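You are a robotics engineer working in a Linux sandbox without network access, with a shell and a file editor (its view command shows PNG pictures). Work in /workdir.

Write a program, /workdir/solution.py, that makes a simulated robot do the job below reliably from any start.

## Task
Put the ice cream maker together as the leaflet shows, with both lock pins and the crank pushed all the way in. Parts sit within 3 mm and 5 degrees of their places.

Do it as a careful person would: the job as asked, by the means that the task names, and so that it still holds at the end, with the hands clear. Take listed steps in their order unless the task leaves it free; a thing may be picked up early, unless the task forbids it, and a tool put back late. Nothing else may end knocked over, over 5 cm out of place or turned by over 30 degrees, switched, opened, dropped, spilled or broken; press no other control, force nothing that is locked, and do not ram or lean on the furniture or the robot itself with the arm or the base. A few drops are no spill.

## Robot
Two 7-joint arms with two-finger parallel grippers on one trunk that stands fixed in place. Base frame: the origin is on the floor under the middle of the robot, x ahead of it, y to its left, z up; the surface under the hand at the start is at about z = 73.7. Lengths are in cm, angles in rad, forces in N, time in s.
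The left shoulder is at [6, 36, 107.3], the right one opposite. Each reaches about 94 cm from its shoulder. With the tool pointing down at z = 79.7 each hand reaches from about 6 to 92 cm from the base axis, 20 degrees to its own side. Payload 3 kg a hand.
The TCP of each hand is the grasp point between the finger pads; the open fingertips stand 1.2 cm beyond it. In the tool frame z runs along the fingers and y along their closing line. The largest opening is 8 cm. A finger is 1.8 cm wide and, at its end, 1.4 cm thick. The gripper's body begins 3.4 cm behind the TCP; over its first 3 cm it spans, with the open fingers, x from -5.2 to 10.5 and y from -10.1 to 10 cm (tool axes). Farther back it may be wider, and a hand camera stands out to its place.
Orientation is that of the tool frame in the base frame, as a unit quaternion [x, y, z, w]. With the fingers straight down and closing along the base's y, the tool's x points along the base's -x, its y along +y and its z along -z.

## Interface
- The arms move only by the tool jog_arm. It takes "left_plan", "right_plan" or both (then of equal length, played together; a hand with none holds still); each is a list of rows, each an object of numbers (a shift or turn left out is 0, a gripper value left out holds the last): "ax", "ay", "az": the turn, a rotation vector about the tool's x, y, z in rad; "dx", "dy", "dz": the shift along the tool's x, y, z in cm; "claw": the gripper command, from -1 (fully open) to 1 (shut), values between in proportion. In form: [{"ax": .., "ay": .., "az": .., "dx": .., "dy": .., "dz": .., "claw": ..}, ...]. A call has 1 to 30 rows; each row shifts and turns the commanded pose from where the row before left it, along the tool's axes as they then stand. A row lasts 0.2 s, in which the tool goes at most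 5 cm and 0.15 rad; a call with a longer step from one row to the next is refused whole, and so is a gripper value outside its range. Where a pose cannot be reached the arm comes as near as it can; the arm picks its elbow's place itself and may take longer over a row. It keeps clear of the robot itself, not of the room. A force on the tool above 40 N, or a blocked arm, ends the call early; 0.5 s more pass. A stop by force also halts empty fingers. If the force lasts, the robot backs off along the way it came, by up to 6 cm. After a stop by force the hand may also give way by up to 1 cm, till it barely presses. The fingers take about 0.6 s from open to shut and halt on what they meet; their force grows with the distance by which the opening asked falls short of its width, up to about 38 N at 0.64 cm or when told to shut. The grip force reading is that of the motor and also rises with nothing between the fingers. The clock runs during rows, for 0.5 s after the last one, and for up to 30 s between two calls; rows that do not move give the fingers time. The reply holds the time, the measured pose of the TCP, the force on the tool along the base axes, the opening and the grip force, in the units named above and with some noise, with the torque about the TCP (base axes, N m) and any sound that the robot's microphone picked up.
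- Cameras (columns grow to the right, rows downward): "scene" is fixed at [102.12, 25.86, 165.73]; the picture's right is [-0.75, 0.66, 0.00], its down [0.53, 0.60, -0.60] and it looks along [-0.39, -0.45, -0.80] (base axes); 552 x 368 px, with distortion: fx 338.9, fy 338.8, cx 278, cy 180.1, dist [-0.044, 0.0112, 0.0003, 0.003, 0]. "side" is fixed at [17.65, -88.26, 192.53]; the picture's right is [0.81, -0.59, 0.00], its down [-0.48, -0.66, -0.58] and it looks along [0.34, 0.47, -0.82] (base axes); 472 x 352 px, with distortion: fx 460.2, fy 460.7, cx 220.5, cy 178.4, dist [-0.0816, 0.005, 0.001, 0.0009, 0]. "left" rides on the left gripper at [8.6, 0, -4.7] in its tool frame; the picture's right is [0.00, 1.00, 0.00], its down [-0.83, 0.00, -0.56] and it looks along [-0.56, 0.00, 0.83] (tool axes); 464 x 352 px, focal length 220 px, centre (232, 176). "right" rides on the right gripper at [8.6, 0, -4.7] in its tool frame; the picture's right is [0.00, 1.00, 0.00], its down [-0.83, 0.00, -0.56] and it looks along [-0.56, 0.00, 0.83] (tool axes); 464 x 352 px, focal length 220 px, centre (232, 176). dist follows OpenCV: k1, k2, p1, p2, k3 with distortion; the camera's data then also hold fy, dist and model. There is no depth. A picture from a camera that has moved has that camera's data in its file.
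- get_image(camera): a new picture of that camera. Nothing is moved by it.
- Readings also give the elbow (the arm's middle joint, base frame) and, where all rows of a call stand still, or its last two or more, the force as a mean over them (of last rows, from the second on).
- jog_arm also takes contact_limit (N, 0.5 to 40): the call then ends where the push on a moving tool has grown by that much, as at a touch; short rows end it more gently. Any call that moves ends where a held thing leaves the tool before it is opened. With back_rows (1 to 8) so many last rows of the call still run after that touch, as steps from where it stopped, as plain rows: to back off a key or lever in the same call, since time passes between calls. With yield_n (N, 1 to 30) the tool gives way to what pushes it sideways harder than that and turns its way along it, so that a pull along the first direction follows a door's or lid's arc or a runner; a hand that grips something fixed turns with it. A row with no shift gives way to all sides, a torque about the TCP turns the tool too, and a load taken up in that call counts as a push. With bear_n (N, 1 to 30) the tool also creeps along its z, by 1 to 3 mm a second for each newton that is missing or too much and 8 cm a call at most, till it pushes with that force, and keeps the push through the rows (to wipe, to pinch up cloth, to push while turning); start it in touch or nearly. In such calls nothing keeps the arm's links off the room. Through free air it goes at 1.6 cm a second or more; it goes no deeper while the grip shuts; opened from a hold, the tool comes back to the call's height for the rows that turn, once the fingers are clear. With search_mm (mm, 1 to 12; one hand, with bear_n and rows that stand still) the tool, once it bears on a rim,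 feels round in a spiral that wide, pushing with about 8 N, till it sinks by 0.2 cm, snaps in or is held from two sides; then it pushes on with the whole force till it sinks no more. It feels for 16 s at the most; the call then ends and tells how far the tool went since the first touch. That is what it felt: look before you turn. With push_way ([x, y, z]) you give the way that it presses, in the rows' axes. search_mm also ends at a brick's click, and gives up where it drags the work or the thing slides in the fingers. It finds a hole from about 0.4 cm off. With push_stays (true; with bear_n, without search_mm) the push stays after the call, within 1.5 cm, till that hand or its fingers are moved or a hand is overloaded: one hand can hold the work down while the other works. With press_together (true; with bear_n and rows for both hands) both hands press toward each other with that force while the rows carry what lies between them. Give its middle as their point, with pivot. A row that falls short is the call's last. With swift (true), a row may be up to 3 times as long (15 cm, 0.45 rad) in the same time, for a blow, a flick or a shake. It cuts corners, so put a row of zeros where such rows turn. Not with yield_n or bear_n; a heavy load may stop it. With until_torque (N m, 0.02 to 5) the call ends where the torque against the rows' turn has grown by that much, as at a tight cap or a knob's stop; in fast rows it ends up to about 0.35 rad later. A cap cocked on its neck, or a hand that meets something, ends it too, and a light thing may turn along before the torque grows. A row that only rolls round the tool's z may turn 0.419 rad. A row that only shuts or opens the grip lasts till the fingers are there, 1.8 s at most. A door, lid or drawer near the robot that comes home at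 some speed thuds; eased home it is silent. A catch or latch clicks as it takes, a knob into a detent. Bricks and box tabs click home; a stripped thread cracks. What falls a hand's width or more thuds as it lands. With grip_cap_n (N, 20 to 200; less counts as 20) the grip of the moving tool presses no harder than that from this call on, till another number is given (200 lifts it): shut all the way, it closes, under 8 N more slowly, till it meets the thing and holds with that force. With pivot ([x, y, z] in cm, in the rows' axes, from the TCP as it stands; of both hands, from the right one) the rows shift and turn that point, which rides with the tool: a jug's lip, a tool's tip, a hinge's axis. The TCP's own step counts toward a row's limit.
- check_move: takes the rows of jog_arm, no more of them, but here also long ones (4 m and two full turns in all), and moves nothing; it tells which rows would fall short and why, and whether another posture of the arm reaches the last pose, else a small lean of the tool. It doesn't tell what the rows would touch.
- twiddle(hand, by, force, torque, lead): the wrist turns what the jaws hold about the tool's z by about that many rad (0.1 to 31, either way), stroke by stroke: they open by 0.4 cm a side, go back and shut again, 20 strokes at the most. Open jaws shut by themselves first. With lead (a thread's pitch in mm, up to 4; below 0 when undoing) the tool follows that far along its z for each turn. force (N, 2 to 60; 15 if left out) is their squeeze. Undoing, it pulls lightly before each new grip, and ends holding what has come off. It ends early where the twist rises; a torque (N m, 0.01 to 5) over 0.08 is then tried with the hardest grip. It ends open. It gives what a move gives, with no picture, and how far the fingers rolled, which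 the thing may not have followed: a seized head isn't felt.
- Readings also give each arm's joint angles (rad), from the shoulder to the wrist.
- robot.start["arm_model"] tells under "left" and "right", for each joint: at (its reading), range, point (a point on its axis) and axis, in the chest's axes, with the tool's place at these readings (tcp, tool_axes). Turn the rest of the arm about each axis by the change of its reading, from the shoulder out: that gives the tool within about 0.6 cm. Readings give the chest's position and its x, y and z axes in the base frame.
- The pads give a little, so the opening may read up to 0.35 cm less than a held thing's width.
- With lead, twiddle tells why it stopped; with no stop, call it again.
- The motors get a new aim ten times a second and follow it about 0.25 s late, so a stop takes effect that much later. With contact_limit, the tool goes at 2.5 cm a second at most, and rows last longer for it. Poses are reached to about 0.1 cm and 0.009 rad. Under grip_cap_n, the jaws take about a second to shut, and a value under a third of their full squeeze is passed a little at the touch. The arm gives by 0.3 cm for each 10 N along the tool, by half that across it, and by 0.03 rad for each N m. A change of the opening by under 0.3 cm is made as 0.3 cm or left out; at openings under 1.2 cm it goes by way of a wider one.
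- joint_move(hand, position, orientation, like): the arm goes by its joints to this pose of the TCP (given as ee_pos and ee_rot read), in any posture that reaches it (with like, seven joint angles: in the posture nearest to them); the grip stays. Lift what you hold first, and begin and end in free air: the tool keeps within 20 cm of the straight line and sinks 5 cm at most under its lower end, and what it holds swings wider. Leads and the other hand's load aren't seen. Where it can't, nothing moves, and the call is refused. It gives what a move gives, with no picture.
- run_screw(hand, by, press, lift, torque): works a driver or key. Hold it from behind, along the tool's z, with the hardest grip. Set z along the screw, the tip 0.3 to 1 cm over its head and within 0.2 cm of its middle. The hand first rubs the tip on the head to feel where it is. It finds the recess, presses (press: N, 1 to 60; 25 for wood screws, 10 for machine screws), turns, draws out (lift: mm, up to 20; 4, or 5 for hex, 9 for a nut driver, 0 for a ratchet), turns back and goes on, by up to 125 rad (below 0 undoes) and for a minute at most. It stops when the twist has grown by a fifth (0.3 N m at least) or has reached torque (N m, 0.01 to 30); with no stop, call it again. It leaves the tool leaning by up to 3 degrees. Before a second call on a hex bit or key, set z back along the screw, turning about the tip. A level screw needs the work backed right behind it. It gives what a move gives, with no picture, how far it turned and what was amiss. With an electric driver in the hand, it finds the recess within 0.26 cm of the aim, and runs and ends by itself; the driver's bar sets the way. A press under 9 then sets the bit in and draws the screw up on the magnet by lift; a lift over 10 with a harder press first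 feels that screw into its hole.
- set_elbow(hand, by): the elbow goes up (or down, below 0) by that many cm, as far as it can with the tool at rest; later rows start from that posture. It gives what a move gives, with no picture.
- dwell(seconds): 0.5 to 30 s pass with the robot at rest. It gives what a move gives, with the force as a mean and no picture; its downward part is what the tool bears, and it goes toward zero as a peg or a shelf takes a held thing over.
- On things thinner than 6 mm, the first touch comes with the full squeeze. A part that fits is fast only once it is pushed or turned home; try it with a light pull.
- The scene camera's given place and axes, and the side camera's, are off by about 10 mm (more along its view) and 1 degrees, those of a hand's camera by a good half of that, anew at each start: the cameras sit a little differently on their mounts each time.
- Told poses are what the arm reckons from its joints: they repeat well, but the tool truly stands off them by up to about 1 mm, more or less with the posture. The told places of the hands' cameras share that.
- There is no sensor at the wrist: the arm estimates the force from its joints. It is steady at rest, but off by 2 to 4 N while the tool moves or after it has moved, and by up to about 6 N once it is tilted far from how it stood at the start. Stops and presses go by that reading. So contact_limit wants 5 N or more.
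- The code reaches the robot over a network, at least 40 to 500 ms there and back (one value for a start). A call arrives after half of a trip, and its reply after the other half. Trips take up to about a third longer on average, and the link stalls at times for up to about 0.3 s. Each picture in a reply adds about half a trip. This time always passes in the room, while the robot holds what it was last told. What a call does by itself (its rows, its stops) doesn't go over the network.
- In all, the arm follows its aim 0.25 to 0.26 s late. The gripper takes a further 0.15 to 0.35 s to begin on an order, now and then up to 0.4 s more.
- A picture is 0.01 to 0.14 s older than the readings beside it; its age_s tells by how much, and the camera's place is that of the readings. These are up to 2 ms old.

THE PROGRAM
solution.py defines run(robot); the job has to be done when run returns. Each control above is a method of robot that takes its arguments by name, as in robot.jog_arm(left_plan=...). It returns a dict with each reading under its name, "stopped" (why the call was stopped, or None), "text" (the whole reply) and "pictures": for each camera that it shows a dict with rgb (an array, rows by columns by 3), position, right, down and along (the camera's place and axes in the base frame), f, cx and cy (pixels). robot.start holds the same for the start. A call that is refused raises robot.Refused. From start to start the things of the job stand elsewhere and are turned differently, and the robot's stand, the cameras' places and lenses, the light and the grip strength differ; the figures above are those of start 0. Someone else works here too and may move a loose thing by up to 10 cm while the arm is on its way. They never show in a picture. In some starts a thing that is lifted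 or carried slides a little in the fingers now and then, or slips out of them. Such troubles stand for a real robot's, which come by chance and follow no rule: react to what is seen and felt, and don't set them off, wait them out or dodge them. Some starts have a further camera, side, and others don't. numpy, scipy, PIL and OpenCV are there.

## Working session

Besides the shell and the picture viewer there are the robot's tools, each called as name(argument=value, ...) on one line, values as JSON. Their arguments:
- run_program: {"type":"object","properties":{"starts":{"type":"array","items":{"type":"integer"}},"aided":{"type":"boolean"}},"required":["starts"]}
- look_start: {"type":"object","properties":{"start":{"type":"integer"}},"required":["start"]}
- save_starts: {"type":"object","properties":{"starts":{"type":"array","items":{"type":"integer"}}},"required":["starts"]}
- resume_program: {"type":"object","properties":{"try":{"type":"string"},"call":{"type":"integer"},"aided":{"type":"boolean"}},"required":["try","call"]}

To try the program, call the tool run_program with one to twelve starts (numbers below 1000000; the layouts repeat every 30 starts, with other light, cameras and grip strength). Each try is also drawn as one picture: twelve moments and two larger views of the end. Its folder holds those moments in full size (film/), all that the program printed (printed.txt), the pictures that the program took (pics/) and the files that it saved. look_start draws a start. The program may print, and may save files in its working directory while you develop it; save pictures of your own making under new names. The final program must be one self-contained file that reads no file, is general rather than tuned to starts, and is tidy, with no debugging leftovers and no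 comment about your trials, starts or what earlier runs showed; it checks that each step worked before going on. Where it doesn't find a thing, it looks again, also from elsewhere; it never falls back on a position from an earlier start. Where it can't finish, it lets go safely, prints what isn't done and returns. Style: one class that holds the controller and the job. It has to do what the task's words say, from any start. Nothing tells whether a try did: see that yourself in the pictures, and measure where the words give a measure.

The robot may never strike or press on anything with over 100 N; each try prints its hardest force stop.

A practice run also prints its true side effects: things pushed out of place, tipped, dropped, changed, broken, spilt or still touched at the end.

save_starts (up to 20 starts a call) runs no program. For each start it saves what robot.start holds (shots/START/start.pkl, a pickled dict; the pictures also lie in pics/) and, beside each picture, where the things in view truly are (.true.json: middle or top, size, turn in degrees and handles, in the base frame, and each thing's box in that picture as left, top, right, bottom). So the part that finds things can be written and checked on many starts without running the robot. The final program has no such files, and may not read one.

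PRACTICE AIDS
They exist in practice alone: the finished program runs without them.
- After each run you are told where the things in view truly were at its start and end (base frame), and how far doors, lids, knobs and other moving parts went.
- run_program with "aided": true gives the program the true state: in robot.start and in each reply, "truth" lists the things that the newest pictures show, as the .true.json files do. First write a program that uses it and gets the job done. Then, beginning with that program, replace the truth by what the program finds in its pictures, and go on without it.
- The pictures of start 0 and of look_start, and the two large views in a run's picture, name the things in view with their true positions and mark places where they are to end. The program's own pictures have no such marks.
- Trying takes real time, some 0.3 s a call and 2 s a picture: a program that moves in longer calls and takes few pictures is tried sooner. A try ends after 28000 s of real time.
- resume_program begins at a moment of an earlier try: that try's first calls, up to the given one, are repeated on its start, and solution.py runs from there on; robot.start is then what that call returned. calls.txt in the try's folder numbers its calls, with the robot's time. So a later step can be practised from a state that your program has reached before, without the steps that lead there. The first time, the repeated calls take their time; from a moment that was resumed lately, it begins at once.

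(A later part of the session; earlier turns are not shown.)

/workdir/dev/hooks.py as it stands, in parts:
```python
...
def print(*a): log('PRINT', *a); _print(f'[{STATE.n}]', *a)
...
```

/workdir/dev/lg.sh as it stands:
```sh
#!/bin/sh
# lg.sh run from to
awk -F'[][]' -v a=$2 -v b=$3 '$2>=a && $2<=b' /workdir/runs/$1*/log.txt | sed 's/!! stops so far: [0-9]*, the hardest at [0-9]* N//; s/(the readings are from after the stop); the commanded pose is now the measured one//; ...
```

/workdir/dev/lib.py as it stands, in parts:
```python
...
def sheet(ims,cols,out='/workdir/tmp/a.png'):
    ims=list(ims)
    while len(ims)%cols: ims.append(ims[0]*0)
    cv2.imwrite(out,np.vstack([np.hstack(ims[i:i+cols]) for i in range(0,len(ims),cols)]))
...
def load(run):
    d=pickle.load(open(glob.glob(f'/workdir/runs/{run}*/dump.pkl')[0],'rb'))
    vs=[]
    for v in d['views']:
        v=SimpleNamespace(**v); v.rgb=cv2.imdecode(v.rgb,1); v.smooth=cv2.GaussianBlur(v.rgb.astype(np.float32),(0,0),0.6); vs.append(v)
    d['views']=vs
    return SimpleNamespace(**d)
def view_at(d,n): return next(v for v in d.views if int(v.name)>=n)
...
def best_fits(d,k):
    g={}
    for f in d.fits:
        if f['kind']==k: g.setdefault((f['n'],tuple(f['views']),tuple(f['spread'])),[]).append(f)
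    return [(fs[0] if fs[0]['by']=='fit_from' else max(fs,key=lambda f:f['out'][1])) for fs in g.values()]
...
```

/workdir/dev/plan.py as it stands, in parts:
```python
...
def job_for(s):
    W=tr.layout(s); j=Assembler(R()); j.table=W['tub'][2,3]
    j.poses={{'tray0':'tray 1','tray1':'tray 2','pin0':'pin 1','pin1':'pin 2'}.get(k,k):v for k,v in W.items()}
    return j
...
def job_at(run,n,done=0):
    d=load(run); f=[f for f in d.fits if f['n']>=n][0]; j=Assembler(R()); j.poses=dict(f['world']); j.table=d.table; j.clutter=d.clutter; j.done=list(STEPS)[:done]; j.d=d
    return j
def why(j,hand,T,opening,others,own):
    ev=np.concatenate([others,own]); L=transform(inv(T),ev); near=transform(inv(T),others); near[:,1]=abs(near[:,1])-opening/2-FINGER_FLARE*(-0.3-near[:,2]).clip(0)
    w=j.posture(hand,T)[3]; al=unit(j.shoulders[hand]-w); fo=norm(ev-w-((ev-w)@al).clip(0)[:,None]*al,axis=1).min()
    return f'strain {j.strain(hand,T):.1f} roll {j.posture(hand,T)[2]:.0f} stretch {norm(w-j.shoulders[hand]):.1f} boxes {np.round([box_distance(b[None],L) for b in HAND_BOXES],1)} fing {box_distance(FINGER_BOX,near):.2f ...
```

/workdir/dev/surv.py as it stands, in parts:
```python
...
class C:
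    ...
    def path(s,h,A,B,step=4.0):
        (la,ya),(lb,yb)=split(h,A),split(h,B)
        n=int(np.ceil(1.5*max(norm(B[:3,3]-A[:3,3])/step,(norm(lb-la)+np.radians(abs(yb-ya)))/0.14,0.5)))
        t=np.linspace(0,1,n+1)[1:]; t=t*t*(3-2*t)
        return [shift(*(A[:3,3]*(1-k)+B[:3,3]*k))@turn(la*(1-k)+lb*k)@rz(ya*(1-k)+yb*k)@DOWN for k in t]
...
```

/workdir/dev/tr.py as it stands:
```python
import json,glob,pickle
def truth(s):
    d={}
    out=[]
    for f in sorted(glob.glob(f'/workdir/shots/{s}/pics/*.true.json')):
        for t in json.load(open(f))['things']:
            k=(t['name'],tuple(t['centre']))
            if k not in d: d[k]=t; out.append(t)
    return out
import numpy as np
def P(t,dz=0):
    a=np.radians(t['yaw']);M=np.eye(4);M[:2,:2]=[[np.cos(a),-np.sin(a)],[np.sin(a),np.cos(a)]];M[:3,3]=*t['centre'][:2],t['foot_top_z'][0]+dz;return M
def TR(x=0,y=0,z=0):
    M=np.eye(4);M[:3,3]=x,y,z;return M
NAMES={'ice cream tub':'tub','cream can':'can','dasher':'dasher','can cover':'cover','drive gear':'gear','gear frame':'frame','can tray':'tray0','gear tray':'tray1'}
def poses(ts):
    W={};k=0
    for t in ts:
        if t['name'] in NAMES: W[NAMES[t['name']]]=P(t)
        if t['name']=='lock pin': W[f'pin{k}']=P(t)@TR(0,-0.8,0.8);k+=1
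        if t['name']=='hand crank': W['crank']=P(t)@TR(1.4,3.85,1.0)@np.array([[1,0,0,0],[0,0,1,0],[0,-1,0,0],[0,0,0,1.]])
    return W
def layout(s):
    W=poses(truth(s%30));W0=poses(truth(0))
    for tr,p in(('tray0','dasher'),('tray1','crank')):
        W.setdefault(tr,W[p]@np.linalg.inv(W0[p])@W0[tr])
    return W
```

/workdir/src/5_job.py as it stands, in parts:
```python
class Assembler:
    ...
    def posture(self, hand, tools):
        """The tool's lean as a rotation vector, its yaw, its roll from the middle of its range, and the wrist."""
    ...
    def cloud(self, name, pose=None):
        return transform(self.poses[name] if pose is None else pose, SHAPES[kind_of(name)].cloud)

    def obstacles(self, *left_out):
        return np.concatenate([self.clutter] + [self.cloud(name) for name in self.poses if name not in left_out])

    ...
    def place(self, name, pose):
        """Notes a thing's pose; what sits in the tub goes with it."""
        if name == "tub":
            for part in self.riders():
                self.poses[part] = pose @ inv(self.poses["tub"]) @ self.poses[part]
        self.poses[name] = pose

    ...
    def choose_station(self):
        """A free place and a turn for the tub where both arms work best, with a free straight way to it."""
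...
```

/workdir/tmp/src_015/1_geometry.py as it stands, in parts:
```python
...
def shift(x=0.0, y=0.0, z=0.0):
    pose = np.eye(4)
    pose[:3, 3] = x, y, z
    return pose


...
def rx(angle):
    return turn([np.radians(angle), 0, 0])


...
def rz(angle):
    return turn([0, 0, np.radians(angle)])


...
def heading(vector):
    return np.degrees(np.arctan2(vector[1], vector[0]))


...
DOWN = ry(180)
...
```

View /workdir/tmp/a.png

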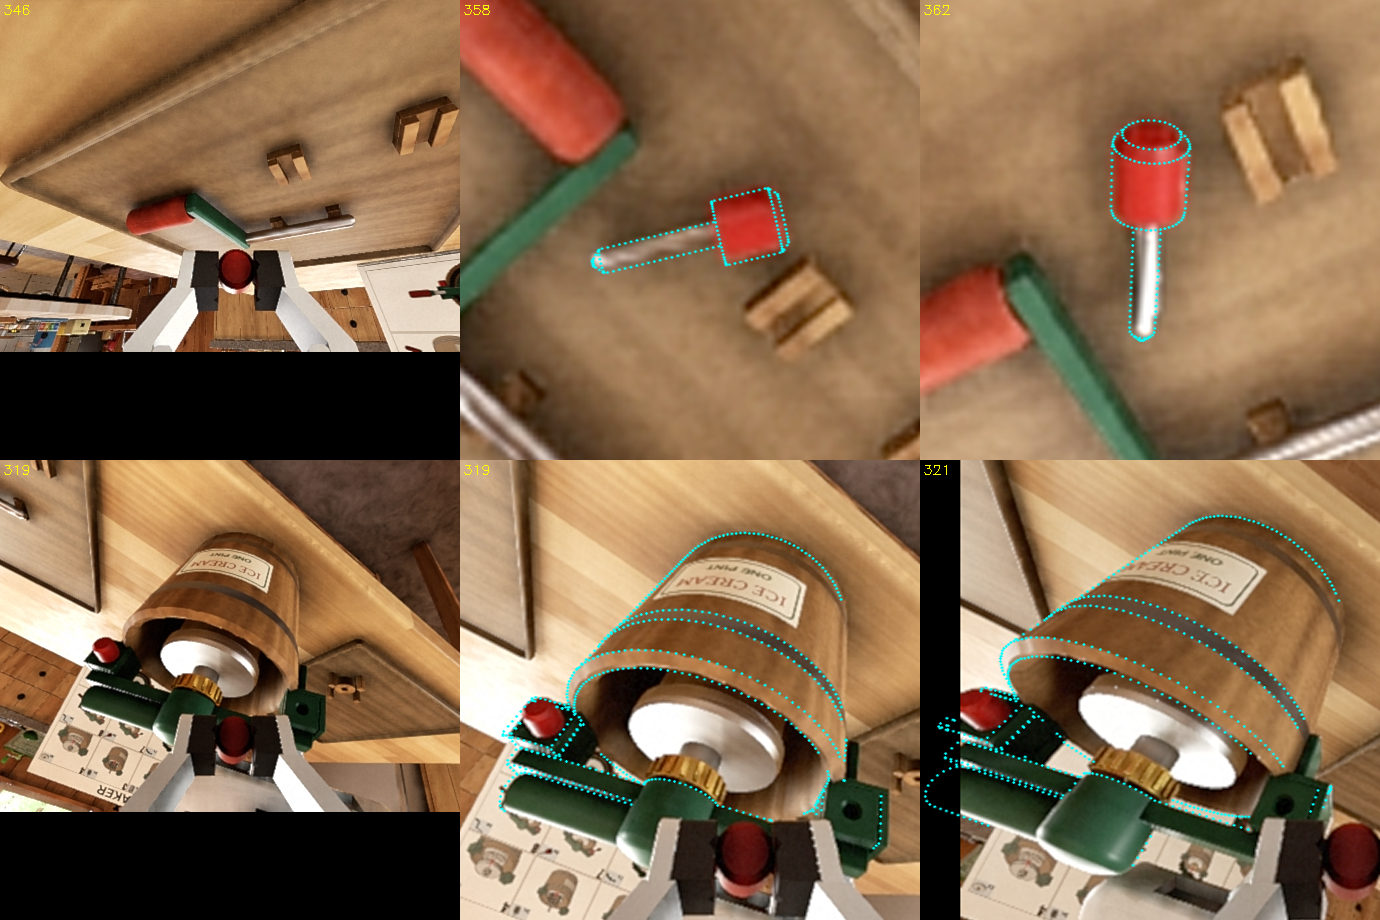

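```bash
cd /workdir/dev; export OMP_NUM_THREADS=1; cat > /tmp/t.py <<'E'
import sys; sys.path.insert(0,'/workdir/dev')
from lib import *
d=load('016_start181')
for n in (300,308,319,321,323,333,342,367,378,380,382):
    v=view_at(d,n)
    for t in v.truth:
        if t['name'] in('lock pin','ice cream tub'): print(v.name,{k:x for k,x in t.items() if k not in('box',)})
E
python3 /tmp/t.py; sh lg.sh 016_start181 372 400 200 | grep -v 'travel>move'
```

```text
300 {'name': 'ice cream tub', 'centre': [66.5, 12.6, 80.9], 'size': [19.6, 15.2, 15.2], 'yaw': -46.0, 'tilt': 0, 'foot_top_z': [73.3, 88.5]}
300 {'name': 'lock pin', 'centre': [71.5, 6.2, 87.3], 'size': [1.6, 4.8, 1.6], 'yaw': -49.0, 'tilt': 18, 'foot_top_z': [86.3, 88.4]}
300 {'name': 'lock pin', 'centre': [73.7, -15.6, 74.7], 'size': [1.6, 4.8, 1.6], 'yaw': -71.0, 'tilt': 1, 'foot_top_z': [73.9, 75.5]}
308 {'name': 'ice cream tub', 'centre': [66.5, 12.6, 80.9], 'size': [19.6, 15.2, 15.2], 'yaw': -46.0, 'tilt': 0, 'foot_top_z': [73.3, 88.5]}
308 {'name': 'lock pin', 'centre': [71.5, 6.2, 87.3], 'size': [1.6, 4.8, 1.6], 'yaw': -49.0, 'tilt': 18, 'foot_top_z': [86.3, 88.4]}
308 {'name': 'lock pin', 'centre': [73.7, -15.5, 95.6], 'size': [1.6, 4.8, 1.6], 'yaw': -73.0, 'tilt': 7, 'foot_top_z': [94.7, 96.5]}
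319 {'name': 'ice cream tub', 'centre': [66.5, 12.6, 80.9], 'size': [19.6, 15.2, 15.2], 'yaw': -46.0, 'tilt': 0, 'foot_top_z': [73.3, 88.5]}
319 {'name': 'lock pin', 'centre': [71.5, 6.2, 87.3], 'size': [1.6, 4.8, 1.6], 'yaw': -49.0, 'tilt': 18, 'foot_top_z': [86.3, 88.4]}
319 {'name': 'lock pin', 'centre': [59.8, 11.8, 92.0], 'size': [1.6, 4.8, 1.6], 'yaw': -46.0, 'tilt': 23, 'foot_top_z': [91.0, 93.1]}
321 {'name': 'ice cream tub', 'centre': [66.5, 12.6, 80.9], 'size': [19.6, 15.2, 15.2], 'yaw': -46.0, 'tilt': 0, 'foot_top_z': [73.3, 88.5]}
321 {'name': 'lock pin', 'centre': [71.5, 6.2, 87.3], 'size': [1.6, 4.8, 1.6], 'yaw': -49.0, 'tilt': 18, 'foot_top_z': [86.3, 88.4]}
321 {'name': 'lock pin', 'centre': [54.3, 17.2, 90.0], 'size': [1.6, 4.8, 1.6], 'yaw': -46.0, 'tilt': 23, 'foot_top_z': [88.9, 91.0]}
323 {'name': 'ice cream tub', 'centre': [66.5, 12.6, 80.9], 'size': [19.6, 15.2, 15.2], 'yaw': -46.0, 'tilt': 0, 'foot_top_z': [73.3, 88.5]}
323 {'name': 'lock pin', 'centre': [71.5, 6.2, 87.3], 'size': [1.6, 4.8, 1.6], 'yaw': -49.0, 'tilt': 18, 'foot_top_z': [86.3, 88.4]}
323 {'name': 'lock pin', 'centre': [57.4, 15.1, 87.0], 'size': [1.6, 4.8, 1.6], 'yaw': -47.0, 'tilt': 23, 'foot_top_z': [85.9, 88.1]}
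333 {'name': 'ice cream tub', 'centre': [66.5, 12.8, 80.9], 'size': [19.6, 15.2, 15.2], 'yaw': -47.0, 'tilt': 0, 'foot_top_z': [73.3, 88.5]}
333 {'name': 'lock pin', 'centre': [71.3, 6.2, 87.3], 'size': [1.6, 4.8, 1.6], 'yaw': -50.0, 'tilt': 18, 'foot_top_z': [86.3, 88.4]}
333 {'name': 'lock pin', 'centre': [74.2, -20.7, 95.5], 'size': [1.6, 4.8, 1.6], 'yaw': -43.0, 'tilt': 16, 'foot_top_z': [94.1, 96.9]}
342 {'name': 'ice cream tub', 'centre': [66.5, 12.8, 80.9], 'size': [19.6, 15.2, 15.2], 'yaw': -47.0, 'tilt': 0, 'foot_top_z': [73.3, 88.5]}
342 {'name': 'lock pin', 'centre': [71.3, 6.2, 87.3], 'size': [1.6, 4.8, 1.6], 'yaw': -50.0, 'tilt': 18, 'foot_top_z': [86.3, 88.4]}
342 {'name': 'lock pin', 'centre': [79.4, -7.3, 79.6], 'size': [1.6, 4.8, 1.6], 'yaw': -71.0, 'tilt': 9, 'foot_top_z': [78.6, 80.6]}
367 {'name': 'ice cream tub', 'centre': [66.5, 12.8, 80.9], 'size': [19.6, 15.2, 15.2], 'yaw': -47.0, 'tilt': 0, 'foot_top_z': [73.3, 88.5]}
367 {'name': 'lock pin', 'centre': [71.3, 6.2, 87.3], 'size': [1.6, 4.8, 1.6], 'yaw': -50.0, 'tilt': 18, 'foot_top_z': [86.3, 88.4]}
367 {'name': 'lock pin', 'centre': [79.4, -7.4, 95.5], 'size': [1.6, 4.8, 1.6], 'yaw': -71.0, 'tilt': 14, 'foot_top_z': [94.6, 96.5]}
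380 {'name': 'ice cream tub', 'centre': [66.5, 12.8, 80.9], 'size': [19.6, 15.2, 15.2], 'yaw': -47.0, 'tilt': 0, 'foot_top_z': [73.3, 88.5]}
380 {'name': 'lock pin', 'centre': [71.3, 6.2, 87.3], 'size': [1.6, 4.8, 1.6], 'yaw': -50.0, 'tilt': 18, 'foot_top_z': [86.3, 88.4]}
380 {'name': 'lock pin', 'centre': [59.7, 12.1, 91.9], 'size': [1.6, 4.8, 1.6], 'yaw': -46.0, 'tilt': 3, 'foot_top_z': [91.0, 92.8]}
380 {'name': 'ice cream tub', 'centre': [66.5, 12.8, 80.9], 'size': [19.6, 15.2, 15.2], 'yaw': -47.0, 'tilt': 0, 'foot_top_z': [73.3, 88.5]}
380 {'name': 'lock pin', 'centre': [71.3, 6.2, 87.3], 'size': [1.6, 4.8, 1.6], 'yaw': -50.0, 'tilt': 18, 'foot_top_z': [86.3, 88.4]}
380 {'name': 'lock pin', 'centre': [59.7, 12.1, 91.9], 'size': [1.6, 4.8, 1.6], 'yaw': -46.0, 'tilt': 3, 'foot_top_z': [91.0, 92.8]}
382 {'name': 'ice cream tub', 'centre': [66.5, 12.8, 80.9], 'size': [19.6, 15.2, 15.2], 'yaw': -47.0, 'tilt': 0, 'foot_top_z': [73.3, 88.5]}
382 {'name': 'lock pin', 'centre': [71.3, 6.2, 87.3], 'size': [1.6, 4.8, 1.6], 'yaw': -50.0, 'tilt': 18, 'foot_top_z': [86.3, 88.4]}
382 {'name': 'lock pin', 'centre': [54.3, 17.7, 90.0], 'size': [1.6, 4.8, 1.6], 'yaw': -46.0, 'tilt': 2, 'foot_top_z': [89.2, 90.9]}
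[374] refit ok framed tub n=1 v=1 share 0.42 moved 0.23 at [66.73 12.92 82.68]
[375] . l push_in>brace>move 3 t 660.8 [64.24 21.91 88.24] F [-3. -1. 2.] w 0.0 29.1 
[376] . l push_in>brace>settle>move 2 t 661.8 [63.67 21.27 88.13] F [-2. -1. 1.] w 0.0 29.6 
[377] . l push_in>brace>settle 1 t 662.6 [63.62 21.2 88.26] F [-3. -2. 1.] w 0.0 29.7 
[378] . l push_in>brace>settle 1 t 663.3 [63.63 21.22 88.11] F [-3. -1. 2.] w 0.0 29.5 
[380] held pin n=4 v=1 share 0.35 moved 0.19 err [ 0.04 -0.03 -0.02] yaw -0.4 tilt 15.7/3 inhand [-1.38 -0.01 1.03]
[381] . r push_in>aim>move 3 t 671.1 [52.51 16.15 90.73] F [ 1. -0. 1.] w 1.47 38.1 
[382] held pin n=4 v=1 share 0.45 moved 0.18 err [0.14 0.08 0. ] yaw -0.7 tilt 15.6/2 inhand [-1.44 -0.01 1.07]
[382] refit ok framed tub n=1 v=2 share 0.32 moved 0.22 at [66.62 12.76 82.59]
[383] . r push_in>aim>move 4 t 673.1 [55.5 14.1 87.62] F [-1. 0. 0.] w 1.47 38.0 
[384] held pin n=4 v=1 share 0.49 moved 0.19 err [ 0.15 0.07 -0.06] yaw -0.1 tilt 15.4/2 inhand [-1.43 0.01 1.06]
[385] . r push_in>aim>settle>move 1 t 674.1 [55.73 14.3 87.63] F [-1. -0. 0.] w 1.47 37.7 
[386] . r push_in>feel 17 t 678.1 [57.07 15.49 87.73] F [-6. -6. 3.] w 1.47 38.0 {'cl': 16} Fo [-1. 0. 1.] [63.67, 21.27, 88.13] 
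[387] . r push_in>push_home>feel 8 t 680.3 [58.3 16.64 87.71] F [-12. -9. 5.] w 1.47 38.0 {'cl': 24} Fo [2. 4. 1.] [63.81, 21.53, 88.22] 
[388] . r push_in>push_home>feel 25 t 681.7 [58.48 16.8 87.71] F [-3. -1. 2.] w 1.47 38.2 {'cl': 12} Fo [-4. -0. 0.] [63.9, 21.6, 88.27] !! stopped in row 4 (right hand): the force on the tool changed
[389] . r push_in>push_home>move 1 t 682.5 [58.52 16.83 87.71] F [-3. -0. 2.] w 1.47 37.8 Fo [-4. -0. 1.] [63.9, 21.6, 88.27] 
[390] . l push_in>unbrace>move 4 t 683.9 [64.98 22.59 88.29] F [-4. -2. 2.] w 0.0 30.1 Fo [-3. -0. 2.] [58.53, 16.83, 87.71] 
[390] release short -0.09
[391] . r push_in>release>set_fingers 1 t 685.1 [58.62 16.76 87.73] F [-0. -1. 2.] w 2.46 0.1 Fo [-4. -2. 2.] [64.99, 22.61, 88.29] 
[392] . r push_in>release>move 5 t 686.6 [56.31 16.18 91.37] F [-1. -0. 0.] w 2.46 0.0 Fo [-4. -2. 2.] [64.99, 22.61, 88.29] 
[398] refit ok framed tub n=1 v=2 share 0.44 moved 0.30 at [66.74 13.03 82.52]
[398] refit ok pin n=4 v=2 share 0.55 moved 0.56 err [ 0.01 -0.05 -0.07] yaw -1.6 tilt 15.7/5
[398] INSPECT pin 2 False [0.51 0.23 0.65] [ 0.1 -0.51 0.21]
```

```bash
cd /workdir; grep -h 'INSPECT \(pin\|crank\)' runs/01[456]*/log.txt | sed 's/  */ /g' | cut -d' ' -f3- | sort | head -70; grep -h 'refit ok tub' runs/016_start181/log.txt | tail -3; sh dev/lg.sh 016_start181 398 432 200 | grep -v 'travel>move'
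```

```text
crank True [-0.01 0.13 1.54] [-0.01 -0.11 0.02]
crank True [-0.02 0.12 2.51] [-0.02 0.14 -0.11]
crank True [-0.04 0.15 1.32] [-0.04 -0.04 -0.18]
crank True [-0.05 0.25 1.27] [-0.05 0.18 -0.21]
crank True [-0.06 0.12 0.33] [-0.06 -0.03 -0.12]
crank True [-0.08 0.17 0.7 ] [-0.08 -0.14 0.09]
crank True [-0.1 0.11 1.1 ] [-0.1 0.11 -0.08]
crank True [-0.12 0.26 0.83] [-0.12 0.1 -0.24]
crank True [-0.14 0.1 0.44] [-0.14 -0.05 0.09]
crank True [-0.17 0.23 1.71] [-0.17 -0.02 -0.25]
crank True [-0.17 0.23 1.74] [-0.17 0.07 -0.22]
crank True [-0.21 0.36 1. ] [-0.21 0.1 -0.36]
crank True [-0.23 0.09 0.34] [-0.23 -0.06 -0.07]
crank True [-0.24 0.19 1.32] [-0.24 -0.08 -0.2 ]
crank True [0.01 0.08 1.66] [ 0.01 0.06 -0.1 ]
crank True [0.02 0.23 0.33] [ 0.02 0.22 -0.08]
crank True [0.06 0.2 0.71] [ 0.06 -0.15 -0.16]
crank True [0.14 0.31 1.77] [ 0.14 0.15 -0.3 ]
pin 1 False [-1.09 0.22 0.1 ] [0.19 1.09 0.12]
pin 1 False [-1.67 0.33 0.25] [0.32 1.67 0.07]
pin 1 False [0.34 0.84] [-0.02 0.3 -0.16]
pin 1 True [-0.03 0.01 0.85] [-0.01 0.03 -0.01]
pin 1 True [-0.03 0.14 1.31] [-0.11 0.03 0.1 ]
pin 1 True [-0.08 0.12 0.56] [-0.1 0.08 0.08]
pin 1 True [-0.1 0.08 1.05] [-0.06 0.1 0.06]
pin 1 True [-0.1 0.15 0.26] [-0.04 0.1 0.14]
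pin 1 True [-0.11 0.11 0.97] [-0.11 0.11 0.05]
pin 1 True [-0.2 0.15 0.49] [-0.09 0.2 0.12]
pin 1 True [0. 0.11 0.72] [-0.1 -0. 0.04]
pin 1 True [0. 0.16 0.92] [-0.09 -0. 0.14]
pin 1 True [0.02 0.17 0.45] [-0.1 -0.02 0.14]
pin 1 True [0.03 0.13 1.26] [-0.12 -0.03 0.07]
pin 1 True [0.14 0.12 0.82] [-0.13 -0.14 -0.04]
pin 2 False [-0.75 0.05 0.32] [-0.06 0.75 0.01]
pin 2 False [-1.83 0.08 0.12] [-0.08 1.83 0. ]
pin 2 False [0.51 0.23 0.65] [ 0.1 -0.51 0.21]
pin 2 True [-0.04 0.13 0.93] [0.12 0.04 0.07]
pin 2 True [-0.06 0.08 1.14] [0.08 0.06 0.04]
pin 2 True [0.02 0.18 1.34] [ 0.14 -0.02 0.13]
pin 2 True [0.04 0.15 0.44] [ 0.07 -0.04 0.13]
pin 2 True [0.05 0.19 0.71] [ 0.12 -0.05 0.15]
pin 2 True [0.09 0.07 0.82] [ 0.05 -0.09 0.04]
pin 2 True [0.13 0.35 1.39] [ 0.02 -0.13 0.34]
pin 2 True [0.16 0.28 0.65] [ 0.15 -0.16 0.24]
pin 2 True [0.27 0.17 1.75] [ 0.19 -0.27 0.05]
[207]   refit ok tub n=1 v=2 share 0.36 moved 0.04 err [ 0.11 -0.03 -0.05] yaw 0.1 tilt 0.8/0
[231]   refit ok tub n=1 v=2 share 0.43 moved 0.14 err [-0.   -0.09  0.01] yaw -0.5 tilt 0.8/0
[242]   refit ok tub n=1 v=2 share 0.34 moved 0.32 err [ 0.23  0.06 -0.14] yaw -0.4 tilt 0.8/0
[398] refit ok framed tub n=1 v=2 share 0.44 moved 0.30 at [66.74 13.03 82.52]
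[398] refit ok pin n=4 v=2 share 0.55 moved 0.56 err [ 0.01 -0.05 -0.07] yaw -1.6 tilt 15.7/5
[398] INSPECT pin 2 False [0.51 0.23 0.65] [ 0.1 -0.51 0.21]
[402] refit ok framed tub n=1 v=2 share 0.46 moved 0.01 at [66.75 13.02 82.52]
[402] ATTEMPT pin 2 t=709.6
[406] refit ok pin n=1 v=2 share 0.52 moved 0.05 err [-0.01 -0.01 -0.08] yaw -1.2 tilt 15.8/5
[410] . l press_in>brace>set_fingers 1 t 722.2 [ 37.96 41.91 111.18] F [-2. -3. 1.] w 0.0 29.5 
[413] refit ok framed tub n=1 v=1 share 0.37 moved 0.12 at [66.7 13.07 82.62]
[414] . l press_in>brace>move 3 t 732.1 [64.78 22.1 88.2 ] F [-4. -0. 1.] w 0.0 29.4 
[415] . l press_in>brace>settle>move 2 t 733.1 [64.03 21.51 88.1 ] F [-2. -1. 1.] w 0.0 29.1 
[416] . r press_in>set_fingers 1 t 734.1 [ 38. -41.96 111.31] F [ 1. -1. -0.] w 0.0 29.3 
[419] . r press_in>push_home>feel 7 t 745.6 [57.5 15.96 87.34] F [-3. -2. -2.] w 0.0 29.3 {'cl': 24} Fo [-1. -0. 1.] [64.03, 21.51, 88.12] 
[420] . r press_in>push_home>feel 25 t 748.7 [58.23 16.54 87.33] F [-0. -0. -0.] w 0.0 29.3 {'cl': 12} Fo [-0. 1. 2.] [64.35, 21.93, 88.3] !! stopped in row 12 (right hand): the force on the tool chan
[421] . r press_in>push_home>move 1 t 749.5 [58.12 16.5 87.43] F [ 1. 0. -0.] w 0.0 29.5 Fo [-1. 1. 2.] [64.35, 21.93, 88.3] 
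[422] . r press_in>move 6 t 751.2 [56.6 15.15 87.6 ] F [ 0. 1. -0.] w 0.0 29.4 
[423] . l press_in>unbrace>move 4 t 752.6 [65.41 22.92 88.21] F [-4. -2. 1.] w 0.0 29.3 
[429] refit ok framed tub n=1 v=2 share 0.42 moved 0.28 at [66.86 13.29 82.54]
[429] refit ok pin n=4 v=2 share 0.55 moved 0.42 err [ 0.01 -0.02 0.09] yaw 0.2 tilt 15.9/4
[429] INSPECT pin 2 True [0.13 0.35 1.39] [ 0.02 -0.13 0.34]
[429] ATTEMPT crank t=769.7
```

```bash
cd /workdir; sh dev/lg.sh 016_start183 88 120 260; sh dev/lg.sh 016_start200 232 250 200 | grep -v 'travel>move'; cd dev; export OMP_NUM_THREADS=1; cat > /tmp/t.py <<'E'
import sys; sys.path.insert(0,'/workdir/dev')
from lib import *
d=load('016_start200')
fs=[f for f in best_fits(d,'frame')]
for f in fs[:3]: print(f['n'],f['out'][1],f['views'],f['out'][0])
f=fs[1]
ims=[cv2.resize(d.views[i].rgb[:,:,::-1],None,fx=1.5,fy=1.5) for i in f['views']+[7,8]]
sheet(ims,2)
for t in d.views[f['views'][0]].truth: print(t)
E
python3 /tmp/t.py
```

```text
[88] refit ok can n=1 v=1 share 0.68 moved 0.03 err [-0.08 0.04 0.08] yaw 95.3 tilt 0.3/0
[89] . l pick>take_hold>settle>move 1 t 208.8 [74.22 26.71 89.22] F [ 1. -1. -0.] w 1.95 0.2 
[90] . l pick>take_hold>feel 14 t 212.2 [74.25 26.69 85.24] F [ 0. 1. -2.] w 1.95 0.3 {'cl': 7} 
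[91] . l pick>take_hold>set_fingers 1 t 213.5 [74.26 26.71 85.25] F [ 1. 1. -2.] w 0.29 28.3 
[92] . l pick>move 5 t 215.1 [74.24 26.75 88.32] F [ 0. -0. -3.] w 0.29 28.3 
[93] . l pick>move 8 t 217.3 [ 74.15 26.76 105.97] F [ 0. -0. -3.] w 0.29 28.2 
[94] held can n=1 v=1 share 0.66 moved 0.19 err [-0.04 -0.03 -0.01] yaw 95.8 tilt 0.1/0 inhand [-0.12 3.71 10.17]
[96] . l lower_in>aim>travel>move 20 t 222.3 [ 60.94 -8.91 103.18] F [-1. 1. -2.] w 0.29 28.3 
[97] held can n=1 v=1 share 0.71 moved 0.01 err [-0. -0.01 0. ] yaw 95.3 tilt 1.4/2 inhand [-0.12 3.72 10.17]
[98] . l lower_in>aim>move 3 t 223.8 [ 67.55 -4.78 102.8 ] F [-0. 2. -2.] w 0.29 28.6 
[99] held can n=1 v=1 share 0.63 moved 0.01 err [ 0.01 -0.03 0.01] yaw 95.4 tilt 1.7/2 inhand [-0.12 3.71 10.17]
[99] refit ok tub n=1 v=2 share 0.38 moved 0.23 err [-0.09 -0.07 -0. ] yaw -0.0 tilt 1.5/0
[100] . l lower_in>aim>move 5 t 226.0 [64.25 -6.62 98.48] F [-0. 2. -2.] w 0.29 28.3 
[101] held can n=1 v=1 share 0.67 moved 0.01 err [-0.08 -0.09 -0.03] yaw 95.6 tilt 1.3/2 inhand [-0.11 3.71 10.17]
[102] . l lower_in>aim>settle>move 1 t 227.1 [64.26 -6.69 98.28] F [ 0. 1. -2.] w 0.29 27.5 
[103] . l lower_in>aim>settle 1 t 227.9 [64.23 -6.69 98.09] F [ 0. 2. -2.] w 0.29 27.5 
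[104] . l lower_in>aim>settle 1 t 228.8 [64.19 -6.63 98.14] F [ 0. 1. -2.] w 0.29 28.5 
[105] . l lower_in>feel 20 t 233.4 [64.18 -6.64 88.57] F [ 1. 1. -0.] w 0.29 28.2 {'cl': 8} 
[106] . l lower_in>settle>move 1 t 234.5 [64.11 -6.88 88.63] F [-2. 0. -1.] w 0.0 21.8 !! stopped in row 1 (left hand): the held thing left the tool; the commanded pose is now the measured one
[106] PRINT can: the can slipped out of the fingers
[107] . l recover>move 7 t 236.6 [64.08 -6.86 97.38] F [-0. 2. -3.] w 0.0 21.7 
[108] . r recover>move 1 t 237.4 [ 38.22 -42.06 112.57] F [-1. -2. 1.] w 3.18 0.1 
[109] . l locate>look_at>travel>move 5 t 239.0 [ 64.63 -0.92 103.22] F [-1. 1. -0.] w 0.0 21.5 
[111] . l locate>look_at>travel>move 13 t 242.5 [ 62.38 -4.42 103.31] F [-1. 1. -1.] w 0.0 22.1 
[112] refit ok tub n=1 v=2 share 0.37 moved 0.21 err [-0.16 -0.19 -0.17] yaw 0.1 tilt 1.5/0
[112] ATTEMPT can t=242.5
[113] . l locate>look_at>travel>move 14 t 246.6 [62.73 -4.34 97.33] F [-1. 1. -0.] w 0.0 21.5 
[115] . l locate>look_at>travel>move 13 t 250.1 [61.41 -6.29 97.39] F [-0. 0. -1.] w 0.0 21.6 
[116] refit FAIL can n=1 v=2 share 0.13 moved 0.40 err [-3.22 -1.51 -0.88] yaw 95.0 tilt 1.1/0
[116] refit FAIL can n=8 v=2 share 0.28 moved 0.54 err [ 5.15 0.56 -2.46] yaw 172.9 tilt 90.4/0
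[117] . l locate>look_at>travel>move 15 t 255.1 [ 71.35 30.62 104.62] F [-0. 1. -0.] w 0.0 22.6 
[119] . l locate>look_at>travel>move 12 t 258.3 [ 68.95 17.87 104.7 ] F [ 0. 1. -1.] w 0.0 22.0 
[232] . l lower_in>feel 17 t 446.8 [65.82 14.98 89.37] F [-0. 1. -0.] w 4.16 28.0 {'cl': 9} !! stopped in row 16 (left hand): the force on the tool changed by as much as was asked; the commanded pose 
[232] release short 0.02
[233] . l lower_in>release>set_fingers 1 t 447.8 [65.82 14.98 89.37] F [-0. 0. -0.] w 5.15 0.1 
[234] . l lower_in>release>move 5 t 449.5 [65.58 15.57 93.3 ] F [1. 1. 0.] w 5.15 0.0 
[238] refit ok tub n=1 v=2 share 0.39 moved 0.12 err [-0.21 0.07 -0.04] yaw -0.5 tilt 2.4/0
[238] refit ok gear n=2 v=2 share 0.51 moved 0.13 err [-0.14 -0. 0.05] yaw 54.9 tilt 2.1/0
[238] INSPECT gear True [0.07 0.11 0.62] [ 0. -0.11 0.07]
[238] ATTEMPT frame t=455.5
[243] refit ok frame n=1 v=2 share 0.56 moved 0.15 err [ 0.06 -0.17 0.03] yaw 0.0 tilt 2.8/2
[243] grip frame right None
[244] grip frame left None
[244] PRINT frame: no hand can get at the frame
[245] . l recover>move 1 t 473.0 [ 38.03 42.04 111.99] F [ 0. 0. -1.] w 5.15 0.2 
[246] . r recover>move 1 t 473.9 [ 38.06 -42.25 111.98] F [-0. -1. -0.] w 7.99 0.1 
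[250] refit ok tub n=1 v=2 share 0.44 moved 0.11 err [-0.18 0.01 -0.12] yaw 1.3 tilt 2.4/0
[250] ATTEMPT frame t=481.9
30 0.5029993010727086 [0, 1, 2, 3, 4, 5, 6, 7, 8, 9, 10, 11, 12, 13] [[  0.15   0.99   0.01  93.61]
 [ -0.99   0.16  -0.04 -16.11]
 [ -0.04  -0.01   1.    74.49]
 [  0.     0.     0.     1.  ]]
243 0.5640389636986851 [70, 71] [[  0.16   0.99   0.01  93.54]
 [ -0.99   0.16  -0.05 -16.23]
 [ -0.05  -0.     1.    74.54]
 [  0.     0.     0.     1.  ]]
254 0.5563633880645507 [74, 75] [[  0.16   0.99   0.01  93.5 ]
 [ -0.99   0.16  -0.05 -16.19]
 [ -0.05  -0.     1.    74.55]
 [  0.     0.     0.     1.  ]]
{'name': 'ice cream tub', 'centre': [65.8, 15.0, 81.8], 'size': [19.6, 15.2, 15.2], 'yaw': -61.0, 'tilt': 0, 'foot_top_z': [74.2, 89.4]}
{'name': 'cream can', 'centre': [65.8, 15.1, 80.8], 'size': [8.0, 8.0, 10.8], 'yaw': 49.0, 'tilt': 0, 'foot_top_z': [75.4, 86.2]}
{'name': 'dasher', 'centre': [65.8, 15.1, 82.9], 'size': [7.0, 7.0, 14.2], 'yaw': -48.0, 'tilt': 1, 'foot_top_z': [75.7, 90.0]}
{'name': 'can cover', 'centre': [65.8, 15.1, 86.6], 'size': [8.9, 8.9, 2.5], 'yaw': -104.0, 'tilt': 0, 'foot_top_z': [85.4, 87.9]}
{'name': 'drive gear', 'centre': [65.9, 14.9, 88.5], 'size': [4.2, 4.0, 1.2], 'yaw': -116.0, 'tilt': 0, 'foot_top_z': [87.9, 89.1]}
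{'name': 'gear frame', 'centre': [93.5, -16.2, 77.4], 'size': [18.6, 4.2, 5.8], 'yaw': -81.0, 'tilt': 2, 'foot_top_z': [74.2, 80.7]}
{'name': 'lock pin', 'centre': [71.7, -7.7, 75.6], 'size': [1.6, 4.8, 1.6], 'yaw': -71.0, 'tilt': 0, 'foot_top_z': [74.8, 76.4]}
{'name': 'lock pin', 'centre': [73.6, -13.4, 75.6], 'size': [1.6, 4.8, 1.6], 'yaw': -71.0, 'tilt': 0, 'foot_top_z': [74.8, 76.4]}
{'name': 'hand crank', 'centre': [79.8, -16.3, 75.8], 'size': [15.0, 9.3, 2.0], 'yaw': -71.0, 'tilt': 0, 'foot_top_z': [74.8, 76.8]}
{'name': 'gear tray', 'centre': [82.7, -12.9, 74.9], 'size': [26.5, 30.0, 1.5], 'yaw': -71.0, 'tilt': 0, 'foot_top_z': [74.2, 75.7]}
```

View /workdir/tmp/a.png

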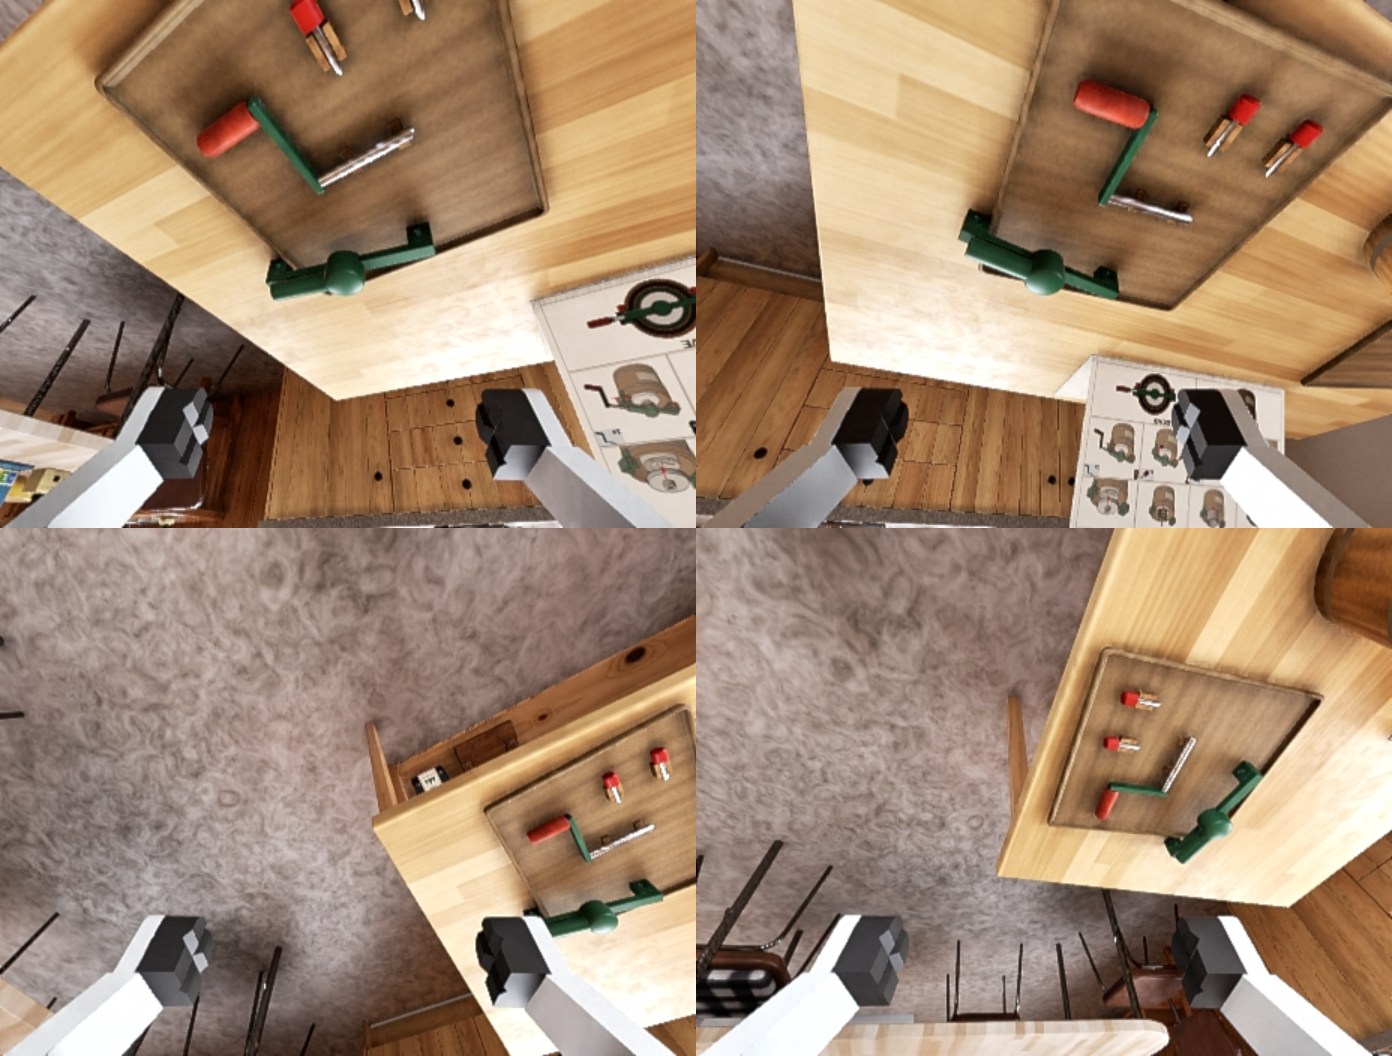

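```bash
cd /workdir/dev; export OMP_NUM_THREADS=1; grep -h 'grip frame' ../runs/01[1-6]*/log.txt | sed 's/  */ /g' | cut -d' ' -f2- | sort | uniq -c | sort -rn | head -30; cat > /tmp/t.py <<'E'
import sys; sys.path.insert(0,'/workdir/dev')
from plan import *
j20=job_at('016_start200',250,4)
j17=job_for(17); j17.place('tub',j17.choose_station())
for j in (j20,j17):
    P=j.poses['frame']; print(P[:3,3],heading(P[:,0]),j.table)
    oth,own=j.obstacles('frame'),j.cloud('frame')
    for x,r,sh in product((4,5.5,7),(-38,-32,-26,-20,20,26,32,38),(0,0.7)):
        T=P@shift(x,0,4.4)@rx(r)@shift(0,-sh*np.sign(r),0.3)@DOWN
        T=min((T,T@rz(180)),key=lambda T:abs(j.posture('right',T)[2]))
        if norm(j.posture('right',T)[3]-j.shoulders['right'])<72.3: print(x,r,sh,why(j,'right',T,4.2,oth,own))
E
python3 /tmp/t.py
```

```text
      5 grip frame right None
      5 grip frame left None
      2 grip frame right [0. 0. 4.2] lean [-12. -16. 0.] roll 86 strain 0.9
      2 grip frame right [0. 0. 4.2] lean [ 0. 1. -0.] roll 53 strain 0.0
      2 grip frame right [ 0. -1.4 4.1] lean [ 2. -29. 0.] roll 24 strain 3.3
      1 grip frame right [0. 0. 4.2] lean [19. -6. 0.] roll 16 strain 2.1
      1 grip frame right [0. 0. 4.2] lean [19. -6. 0.] roll 16 strain 2.0
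      1 grip frame right [0. 0. 4.2] lean [18. -8. 0.] roll 1 strain 3.2
      1 grip frame right [0. 0. 4.2] lean [-23. -19. 0.] roll 77 strain 2.3
      1 grip frame right [0. 0. 4.2] lean [-0. 1. 0.] roll 53 strain 0.0
      1 grip frame right [0. 0. 4.2] lean [ 3. 2. -0.] roll 85 strain 0.3
      1 grip frame right [0. 0. 4.2] lean [ 2. 1. -0.] roll 14 strain 0.1
      1 grip frame right [0. 0. 4.2] lean [ 18. -23. 0.] roll -17 strain 1.4
      1 grip frame right [0. 0. 4.2] lean [ 18. -22. 0.] roll -17 strain 1.4
      1 grip frame right [0. 0. 4.2] lean [ 0. 1. -0.] roll 39 strain 0.0
      1 grip frame right [ 0. -1.4 4.1] lean [ 9. -28. 0.] roll 48 strain 7.5
      1 grip frame right [ 0. -1.4 4.1] lean [ 9. -28. 0.] roll 48 strain 7.4
      1 grip frame right [ 0. -1.4 4.1] lean [ 3. -29. 0.] roll 25 strain 3.1
      1 grip frame right [ 0. -1.4 4.1] lean [ 2. -28. 0.] roll 24 strain 3.5
[ 93.54 -16.23  74.54] -80.99045439697815 74.07411779833163
4 32 0.7 strain inf roll 43 stretch 72.2 boxes [1.8 2.8 4.6 5.8 9.1] fing 1.59 fore 15 low 1.9
4 38 0 strain inf roll 43 stretch 71.9 boxes [1.5 2.6 4.6 5.8 8.4] fing 1.49 fore 14 low 1.2
4 38 0.7 strain 10.9 roll 43 stretch 71.4 boxes [1.5 2.6 4.6 5.8 8. ] fing 1.49 fore 14 low 0.8
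5.5 32 0.7 strain inf roll 44 stretch 72.2 boxes [0.6 2.8 5.6 5.8 9.2] fing 0.20 fore 15 low 1.9
5.5 38 0 strain inf roll 44 stretch 71.9 boxes [0.  2.7 5.7 5.8 8.5] fing 0.29 fore 14 low 1.1
5.5 38 0.7 strain 10.9 roll 44 stretch 71.5 boxes [0.  2.7 5.7 5.8 8. ] fing 0.14 fore 14 low 0.7
7 32 0.7 strain inf roll 45 stretch 72.2 boxes [0.6 3.  6.8 5.8 9.5] fing 0.12 fore 15 low 1.8
7 38 0 strain inf roll 45 stretch 71.9 boxes [0.  2.9 6.9 5.8 8.8] fing 0.26 fore 14 low 1.1
7 38 0.7 strain 11.0 roll 45 stretch 71.5 boxes [0.  2.9 6.9 5.8 8.4] fing 0.13 fore 14 low 0.6
[ 89.6 -21.1  75.1] 91.0 74.5
4 -38 0 strain 3.4 roll 33 stretch 68.0 boxes [1.6 3.6 3.5 4.8 9. ] fing 2.25 fore 15 low 1.6
4 -38 0.7 strain 3.0 roll 33 stretch 67.6 boxes [0.9 3.6 3.5 4.8 8.5] fing 1.55 fore 14 low 1.2
4 -32 0 strain 4.1 roll 33 stretch 68.8 boxes [2.1 3.6 3.6 5.  9.5] fing 2.46 fore 16 low 2.7
4 -32 0.7 strain 3.4 roll 33 stretch 68.3 boxes [1.4 3.6 3.6 5.  9.5] fing 1.76 fore 16 low 2.4
4 -26 0 strain 5.7 roll 33 stretch 69.9 boxes [2.2 3.6 3.6 5.1 9.6] fing 2.45 fore 18 low 3.9
4 -26 0.7 strain 4.6 roll 33 stretch 69.3 boxes [2.1 3.6 3.6 5.1 9.6] fing 1.75 fore 18 low 3.5
4 -20 0 strain 9.0 roll 33 stretch 71.2 boxes [2.3 3.6 3.7 5.1 9.6] fing 2.37 fore 20 low 5.0
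4 -20 0.7 strain 7.3 roll 33 stretch 70.6 boxes [2.3 3.6 3.7 5.1 9.6] fing 1.68 fore 19 low 4.7
5.5 -38 0 strain 3.8 roll 32 stretch 68.3 boxes [1.5 3.6 3.  4.8 9.2] fing 2.25 fore 15 low 1.6
5.5 -38 0.7 strain 3.3 roll 32 stretch 67.9 boxes [0.8 3.6 3.  4.8 8.7] fing 1.55 fore 14 low 1.2
5.5 -32 0 strain 4.6 roll 32 stretch 69.1 boxes [2.  3.6 3.1 5.  9.5] fing 2.46 fore 16 low 2.7
5.5 -32 0.7 strain 3.8 roll 32 stretch 68.6 boxes [1.3 3.6 3.1 5.  9.5] fing 1.76 fore 16 low 2.4
5.5 -26 0 strain 6.5 roll 32 stretch 70.2 boxes [2.6 3.6 3.1 5.1 9.6] fing 2.45 fore 18 low 3.9
5.5 -26 0.7 strain 5.3 roll 32 stretch 69.7 boxes [2.1 3.6 3.1 5.1 9.6] fing 1.75 fore 18 low 3.5
5.5 -20 0 strain 10.1 roll 32 stretch 71.5 boxes [2.7 3.6 3.2 5.1 9.6] fing 2.37 fore 20 low 5.0
5.5 -20 0.7 strain 8.2 roll 32 stretch 70.9 boxes [2.7 3.6 3.2 5.1 9.6] fing 1.68 fore 19 low 4.7
7 -38 0 strain 4.3 roll 31 stretch 68.7 boxes [1.4 3.6 2.8 4.8 9.2] fing 2.61 fore 15 low 1.6
7 -38 0.7 strain 3.8 roll 31 stretch 68.3 boxes [0.7 3.6 2.8 4.8 8.7] fing 2.03 fore 14 low 1.2
7 -32 0 strain 5.3 roll 31 stretch 69.5 boxes [1.9 3.6 2.9 5.  9.6] fing 2.81 fore 16 low 2.7
7 -32 0.7 strain 4.4 roll 31 stretch 69.0 boxes [1.2 3.6 2.9 5.  9.6] fing 2.21 fore 16 low 2.4
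7 -26 0 strain 7.4 roll 31 stretch 70.6 boxes [2.6 3.6 3.  5.1 9.7] fing 2.80 fore 18 low 3.9
7 -26 0.7 strain 6.1 roll 31 stretch 70.0 boxes [2.  3.6 3.  5.1 9.7] fing 2.20 fore 18 low 3.5
7 -20 0 strain inf roll 31 stretch 71.9 boxes [2.7 3.6 3.  5.1 9.8] fing 2.74 fore 19 low 5.0
7 -20 0.7 strain 9.3 roll 31 stretch 71.3 boxes [2.7 3.6 3.  5.1 9.8] fing 2.15 fore 19 low 4.7
```

```bash
cd /workdir; grep 'grip frame right \[ 0.  -1.4' runs/01[1-6]*/log.txt | cut -c1-40; for r in 016_start181 016_start184; do n=$(grep 'grip frame right' runs/$r/log.txt | head -1 | cut -d']' -f1 | tr -d '['); sh dev/lg.sh $r $n $((n+14)) 170 | grep -v 'travel>move'; done
```

```text
runs/012_start155/log.txt:[280]   grip f
runs/014_start151/log.txt:[210]   grip f
runs/014_start155/log.txt:[215]   grip f
runs/015_start185/log.txt:[200]   grip f
runs/016_start181/log.txt:[213]   grip f
runs/016_start185/log.txt:[197]   grip f
[213] grip frame right [ 0. -1.4 4.1] lean [ 9. -28. 0.] roll 48 strain 7.5
[214] . r pick>take_hold>set_fingers 1 t 390.0 [ 78.27 -23.2 97.68] F [1. 0. 2.] w 7.99 0.1 
[216] refit ok frame n=1 v=1 share 0.47 moved 0.06 err [-0.07 0.08 -0.07] yaw -0.4 tilt 0.8/0
[217] . r pick>take_hold>move 6 t 396.4 [ 87.59 -13.47 81.46] F [-0. 1. 1.] w 7.99 0.0 
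[218] refit ok frame n=1 v=1 share 0.46 moved 0.05 err [-0.02 0.13 -0.04] yaw -0.6 tilt 1.4/0
[219] . r pick>take_hold>settle>move 1 t 397.5 [ 87.65 -13.34 81.45] F [0. 1. 0.] w 7.99 0.1 
[220] . r pick>take_hold>settle 1 t 398.3 [ 87.73 -13.5 81.62] F [ 0. 1. -0.] w 7.99 0.1 
[221] . r pick>take_hold>settle 1 t 399.0 [ 87.66 -13.34 81.41] F [-0. 0. -0.] w 7.99 0.0 
[222] . r pick>take_hold>feel 14 t 402.4 [ 89.37 -12.81 78. ] F [-2. 1. 0.] w 7.99 0.0 {'cl': 7} 
[223] . r pick>take_hold>set_fingers 1 t 404.1 [ 89.42 -12.79 78.17] F [-3. -0. 3.] w 4.27 37.7 
[224] . r pick>move 5 t 405.7 [ 89.42 -12.79 81.02] F [-1. -1. -3.] w 4.26 37.8 
[225] . r pick>move 8 t 407.9 [ 89.48 -12.79 99.05] F [ 0. -1. -3.] w 4.26 37.2 
[226] held frame n=63 v=1 share 0.42 moved 0.23 err [-0.08 -0.01 -0.05] yaw -0.4 tilt 16.3/18 inhand [0.04 0.88 4.17]
[193] grip frame right [0. 0. 4.2] lean [ 18. -23. 0.] roll -17 strain 1.4
[194] . r pick>take_hold>set_fingers 1 t 453.9 [ 77.77 -27.52 96.17] F [-0. 1. 2.] w 6.99 0.1 
[196] refit ok frame n=1 v=1 share 0.52 moved 0.13 err [ 0.15 0.04 -0.07] yaw -0.8 tilt 1.1/0
[197] . r pick>take_hold>move 5 t 458.8 [ 84.69 -22.83 81.5 ] F [-0. 2. 1.] w 6.99 0.0 
[198] refit ok frame n=1 v=1 share 0.42 moved 0.06 err [ 0.11 -0.01 -0.04] yaw -1.3 tilt 0.3/0
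[199] . r pick>take_hold>settle>move 1 t 460.4 [ 84.55 -22.8 81.51] F [-0. 2. 1.] w 6.99 0.1 
[200] . r pick>take_hold>feel 14 t 464.1 [ 86.08 -21.59 78.08] F [1. 1. 1.] w 6.99 0.1 {'cl': 7} 
[201] . r pick>take_hold>set_fingers 1 t 466.3 [ 86.08 -21.62 78.1 ] F [0. 1. 1.] w 4.12 34.7 
[202] . r pick>move 5 t 468.2 [ 86.08 -21.63 81.09] F [-0. 1. -2.] w 4.12 35.2 
[203] . r pick>move 8 t 470.7 [ 86.12 -21.65 98.93] F [-0. 2. -2.] w 4.12 35.2 
[204] held frame n=1 v=1 share 0.50 moved 0.07 err [ 0.1 0.09 -0.02] yaw -0.2 tilt 0.7/0 inhand [2.05 0.04 3.65]
[207] held frame n=46 v=1 share 0.37 moved 0.16 err [-0.08 0.2 -0.05] yaw 0.9 tilt 1.3/1 inhand [ 1.92 -0.04 3.69]
```

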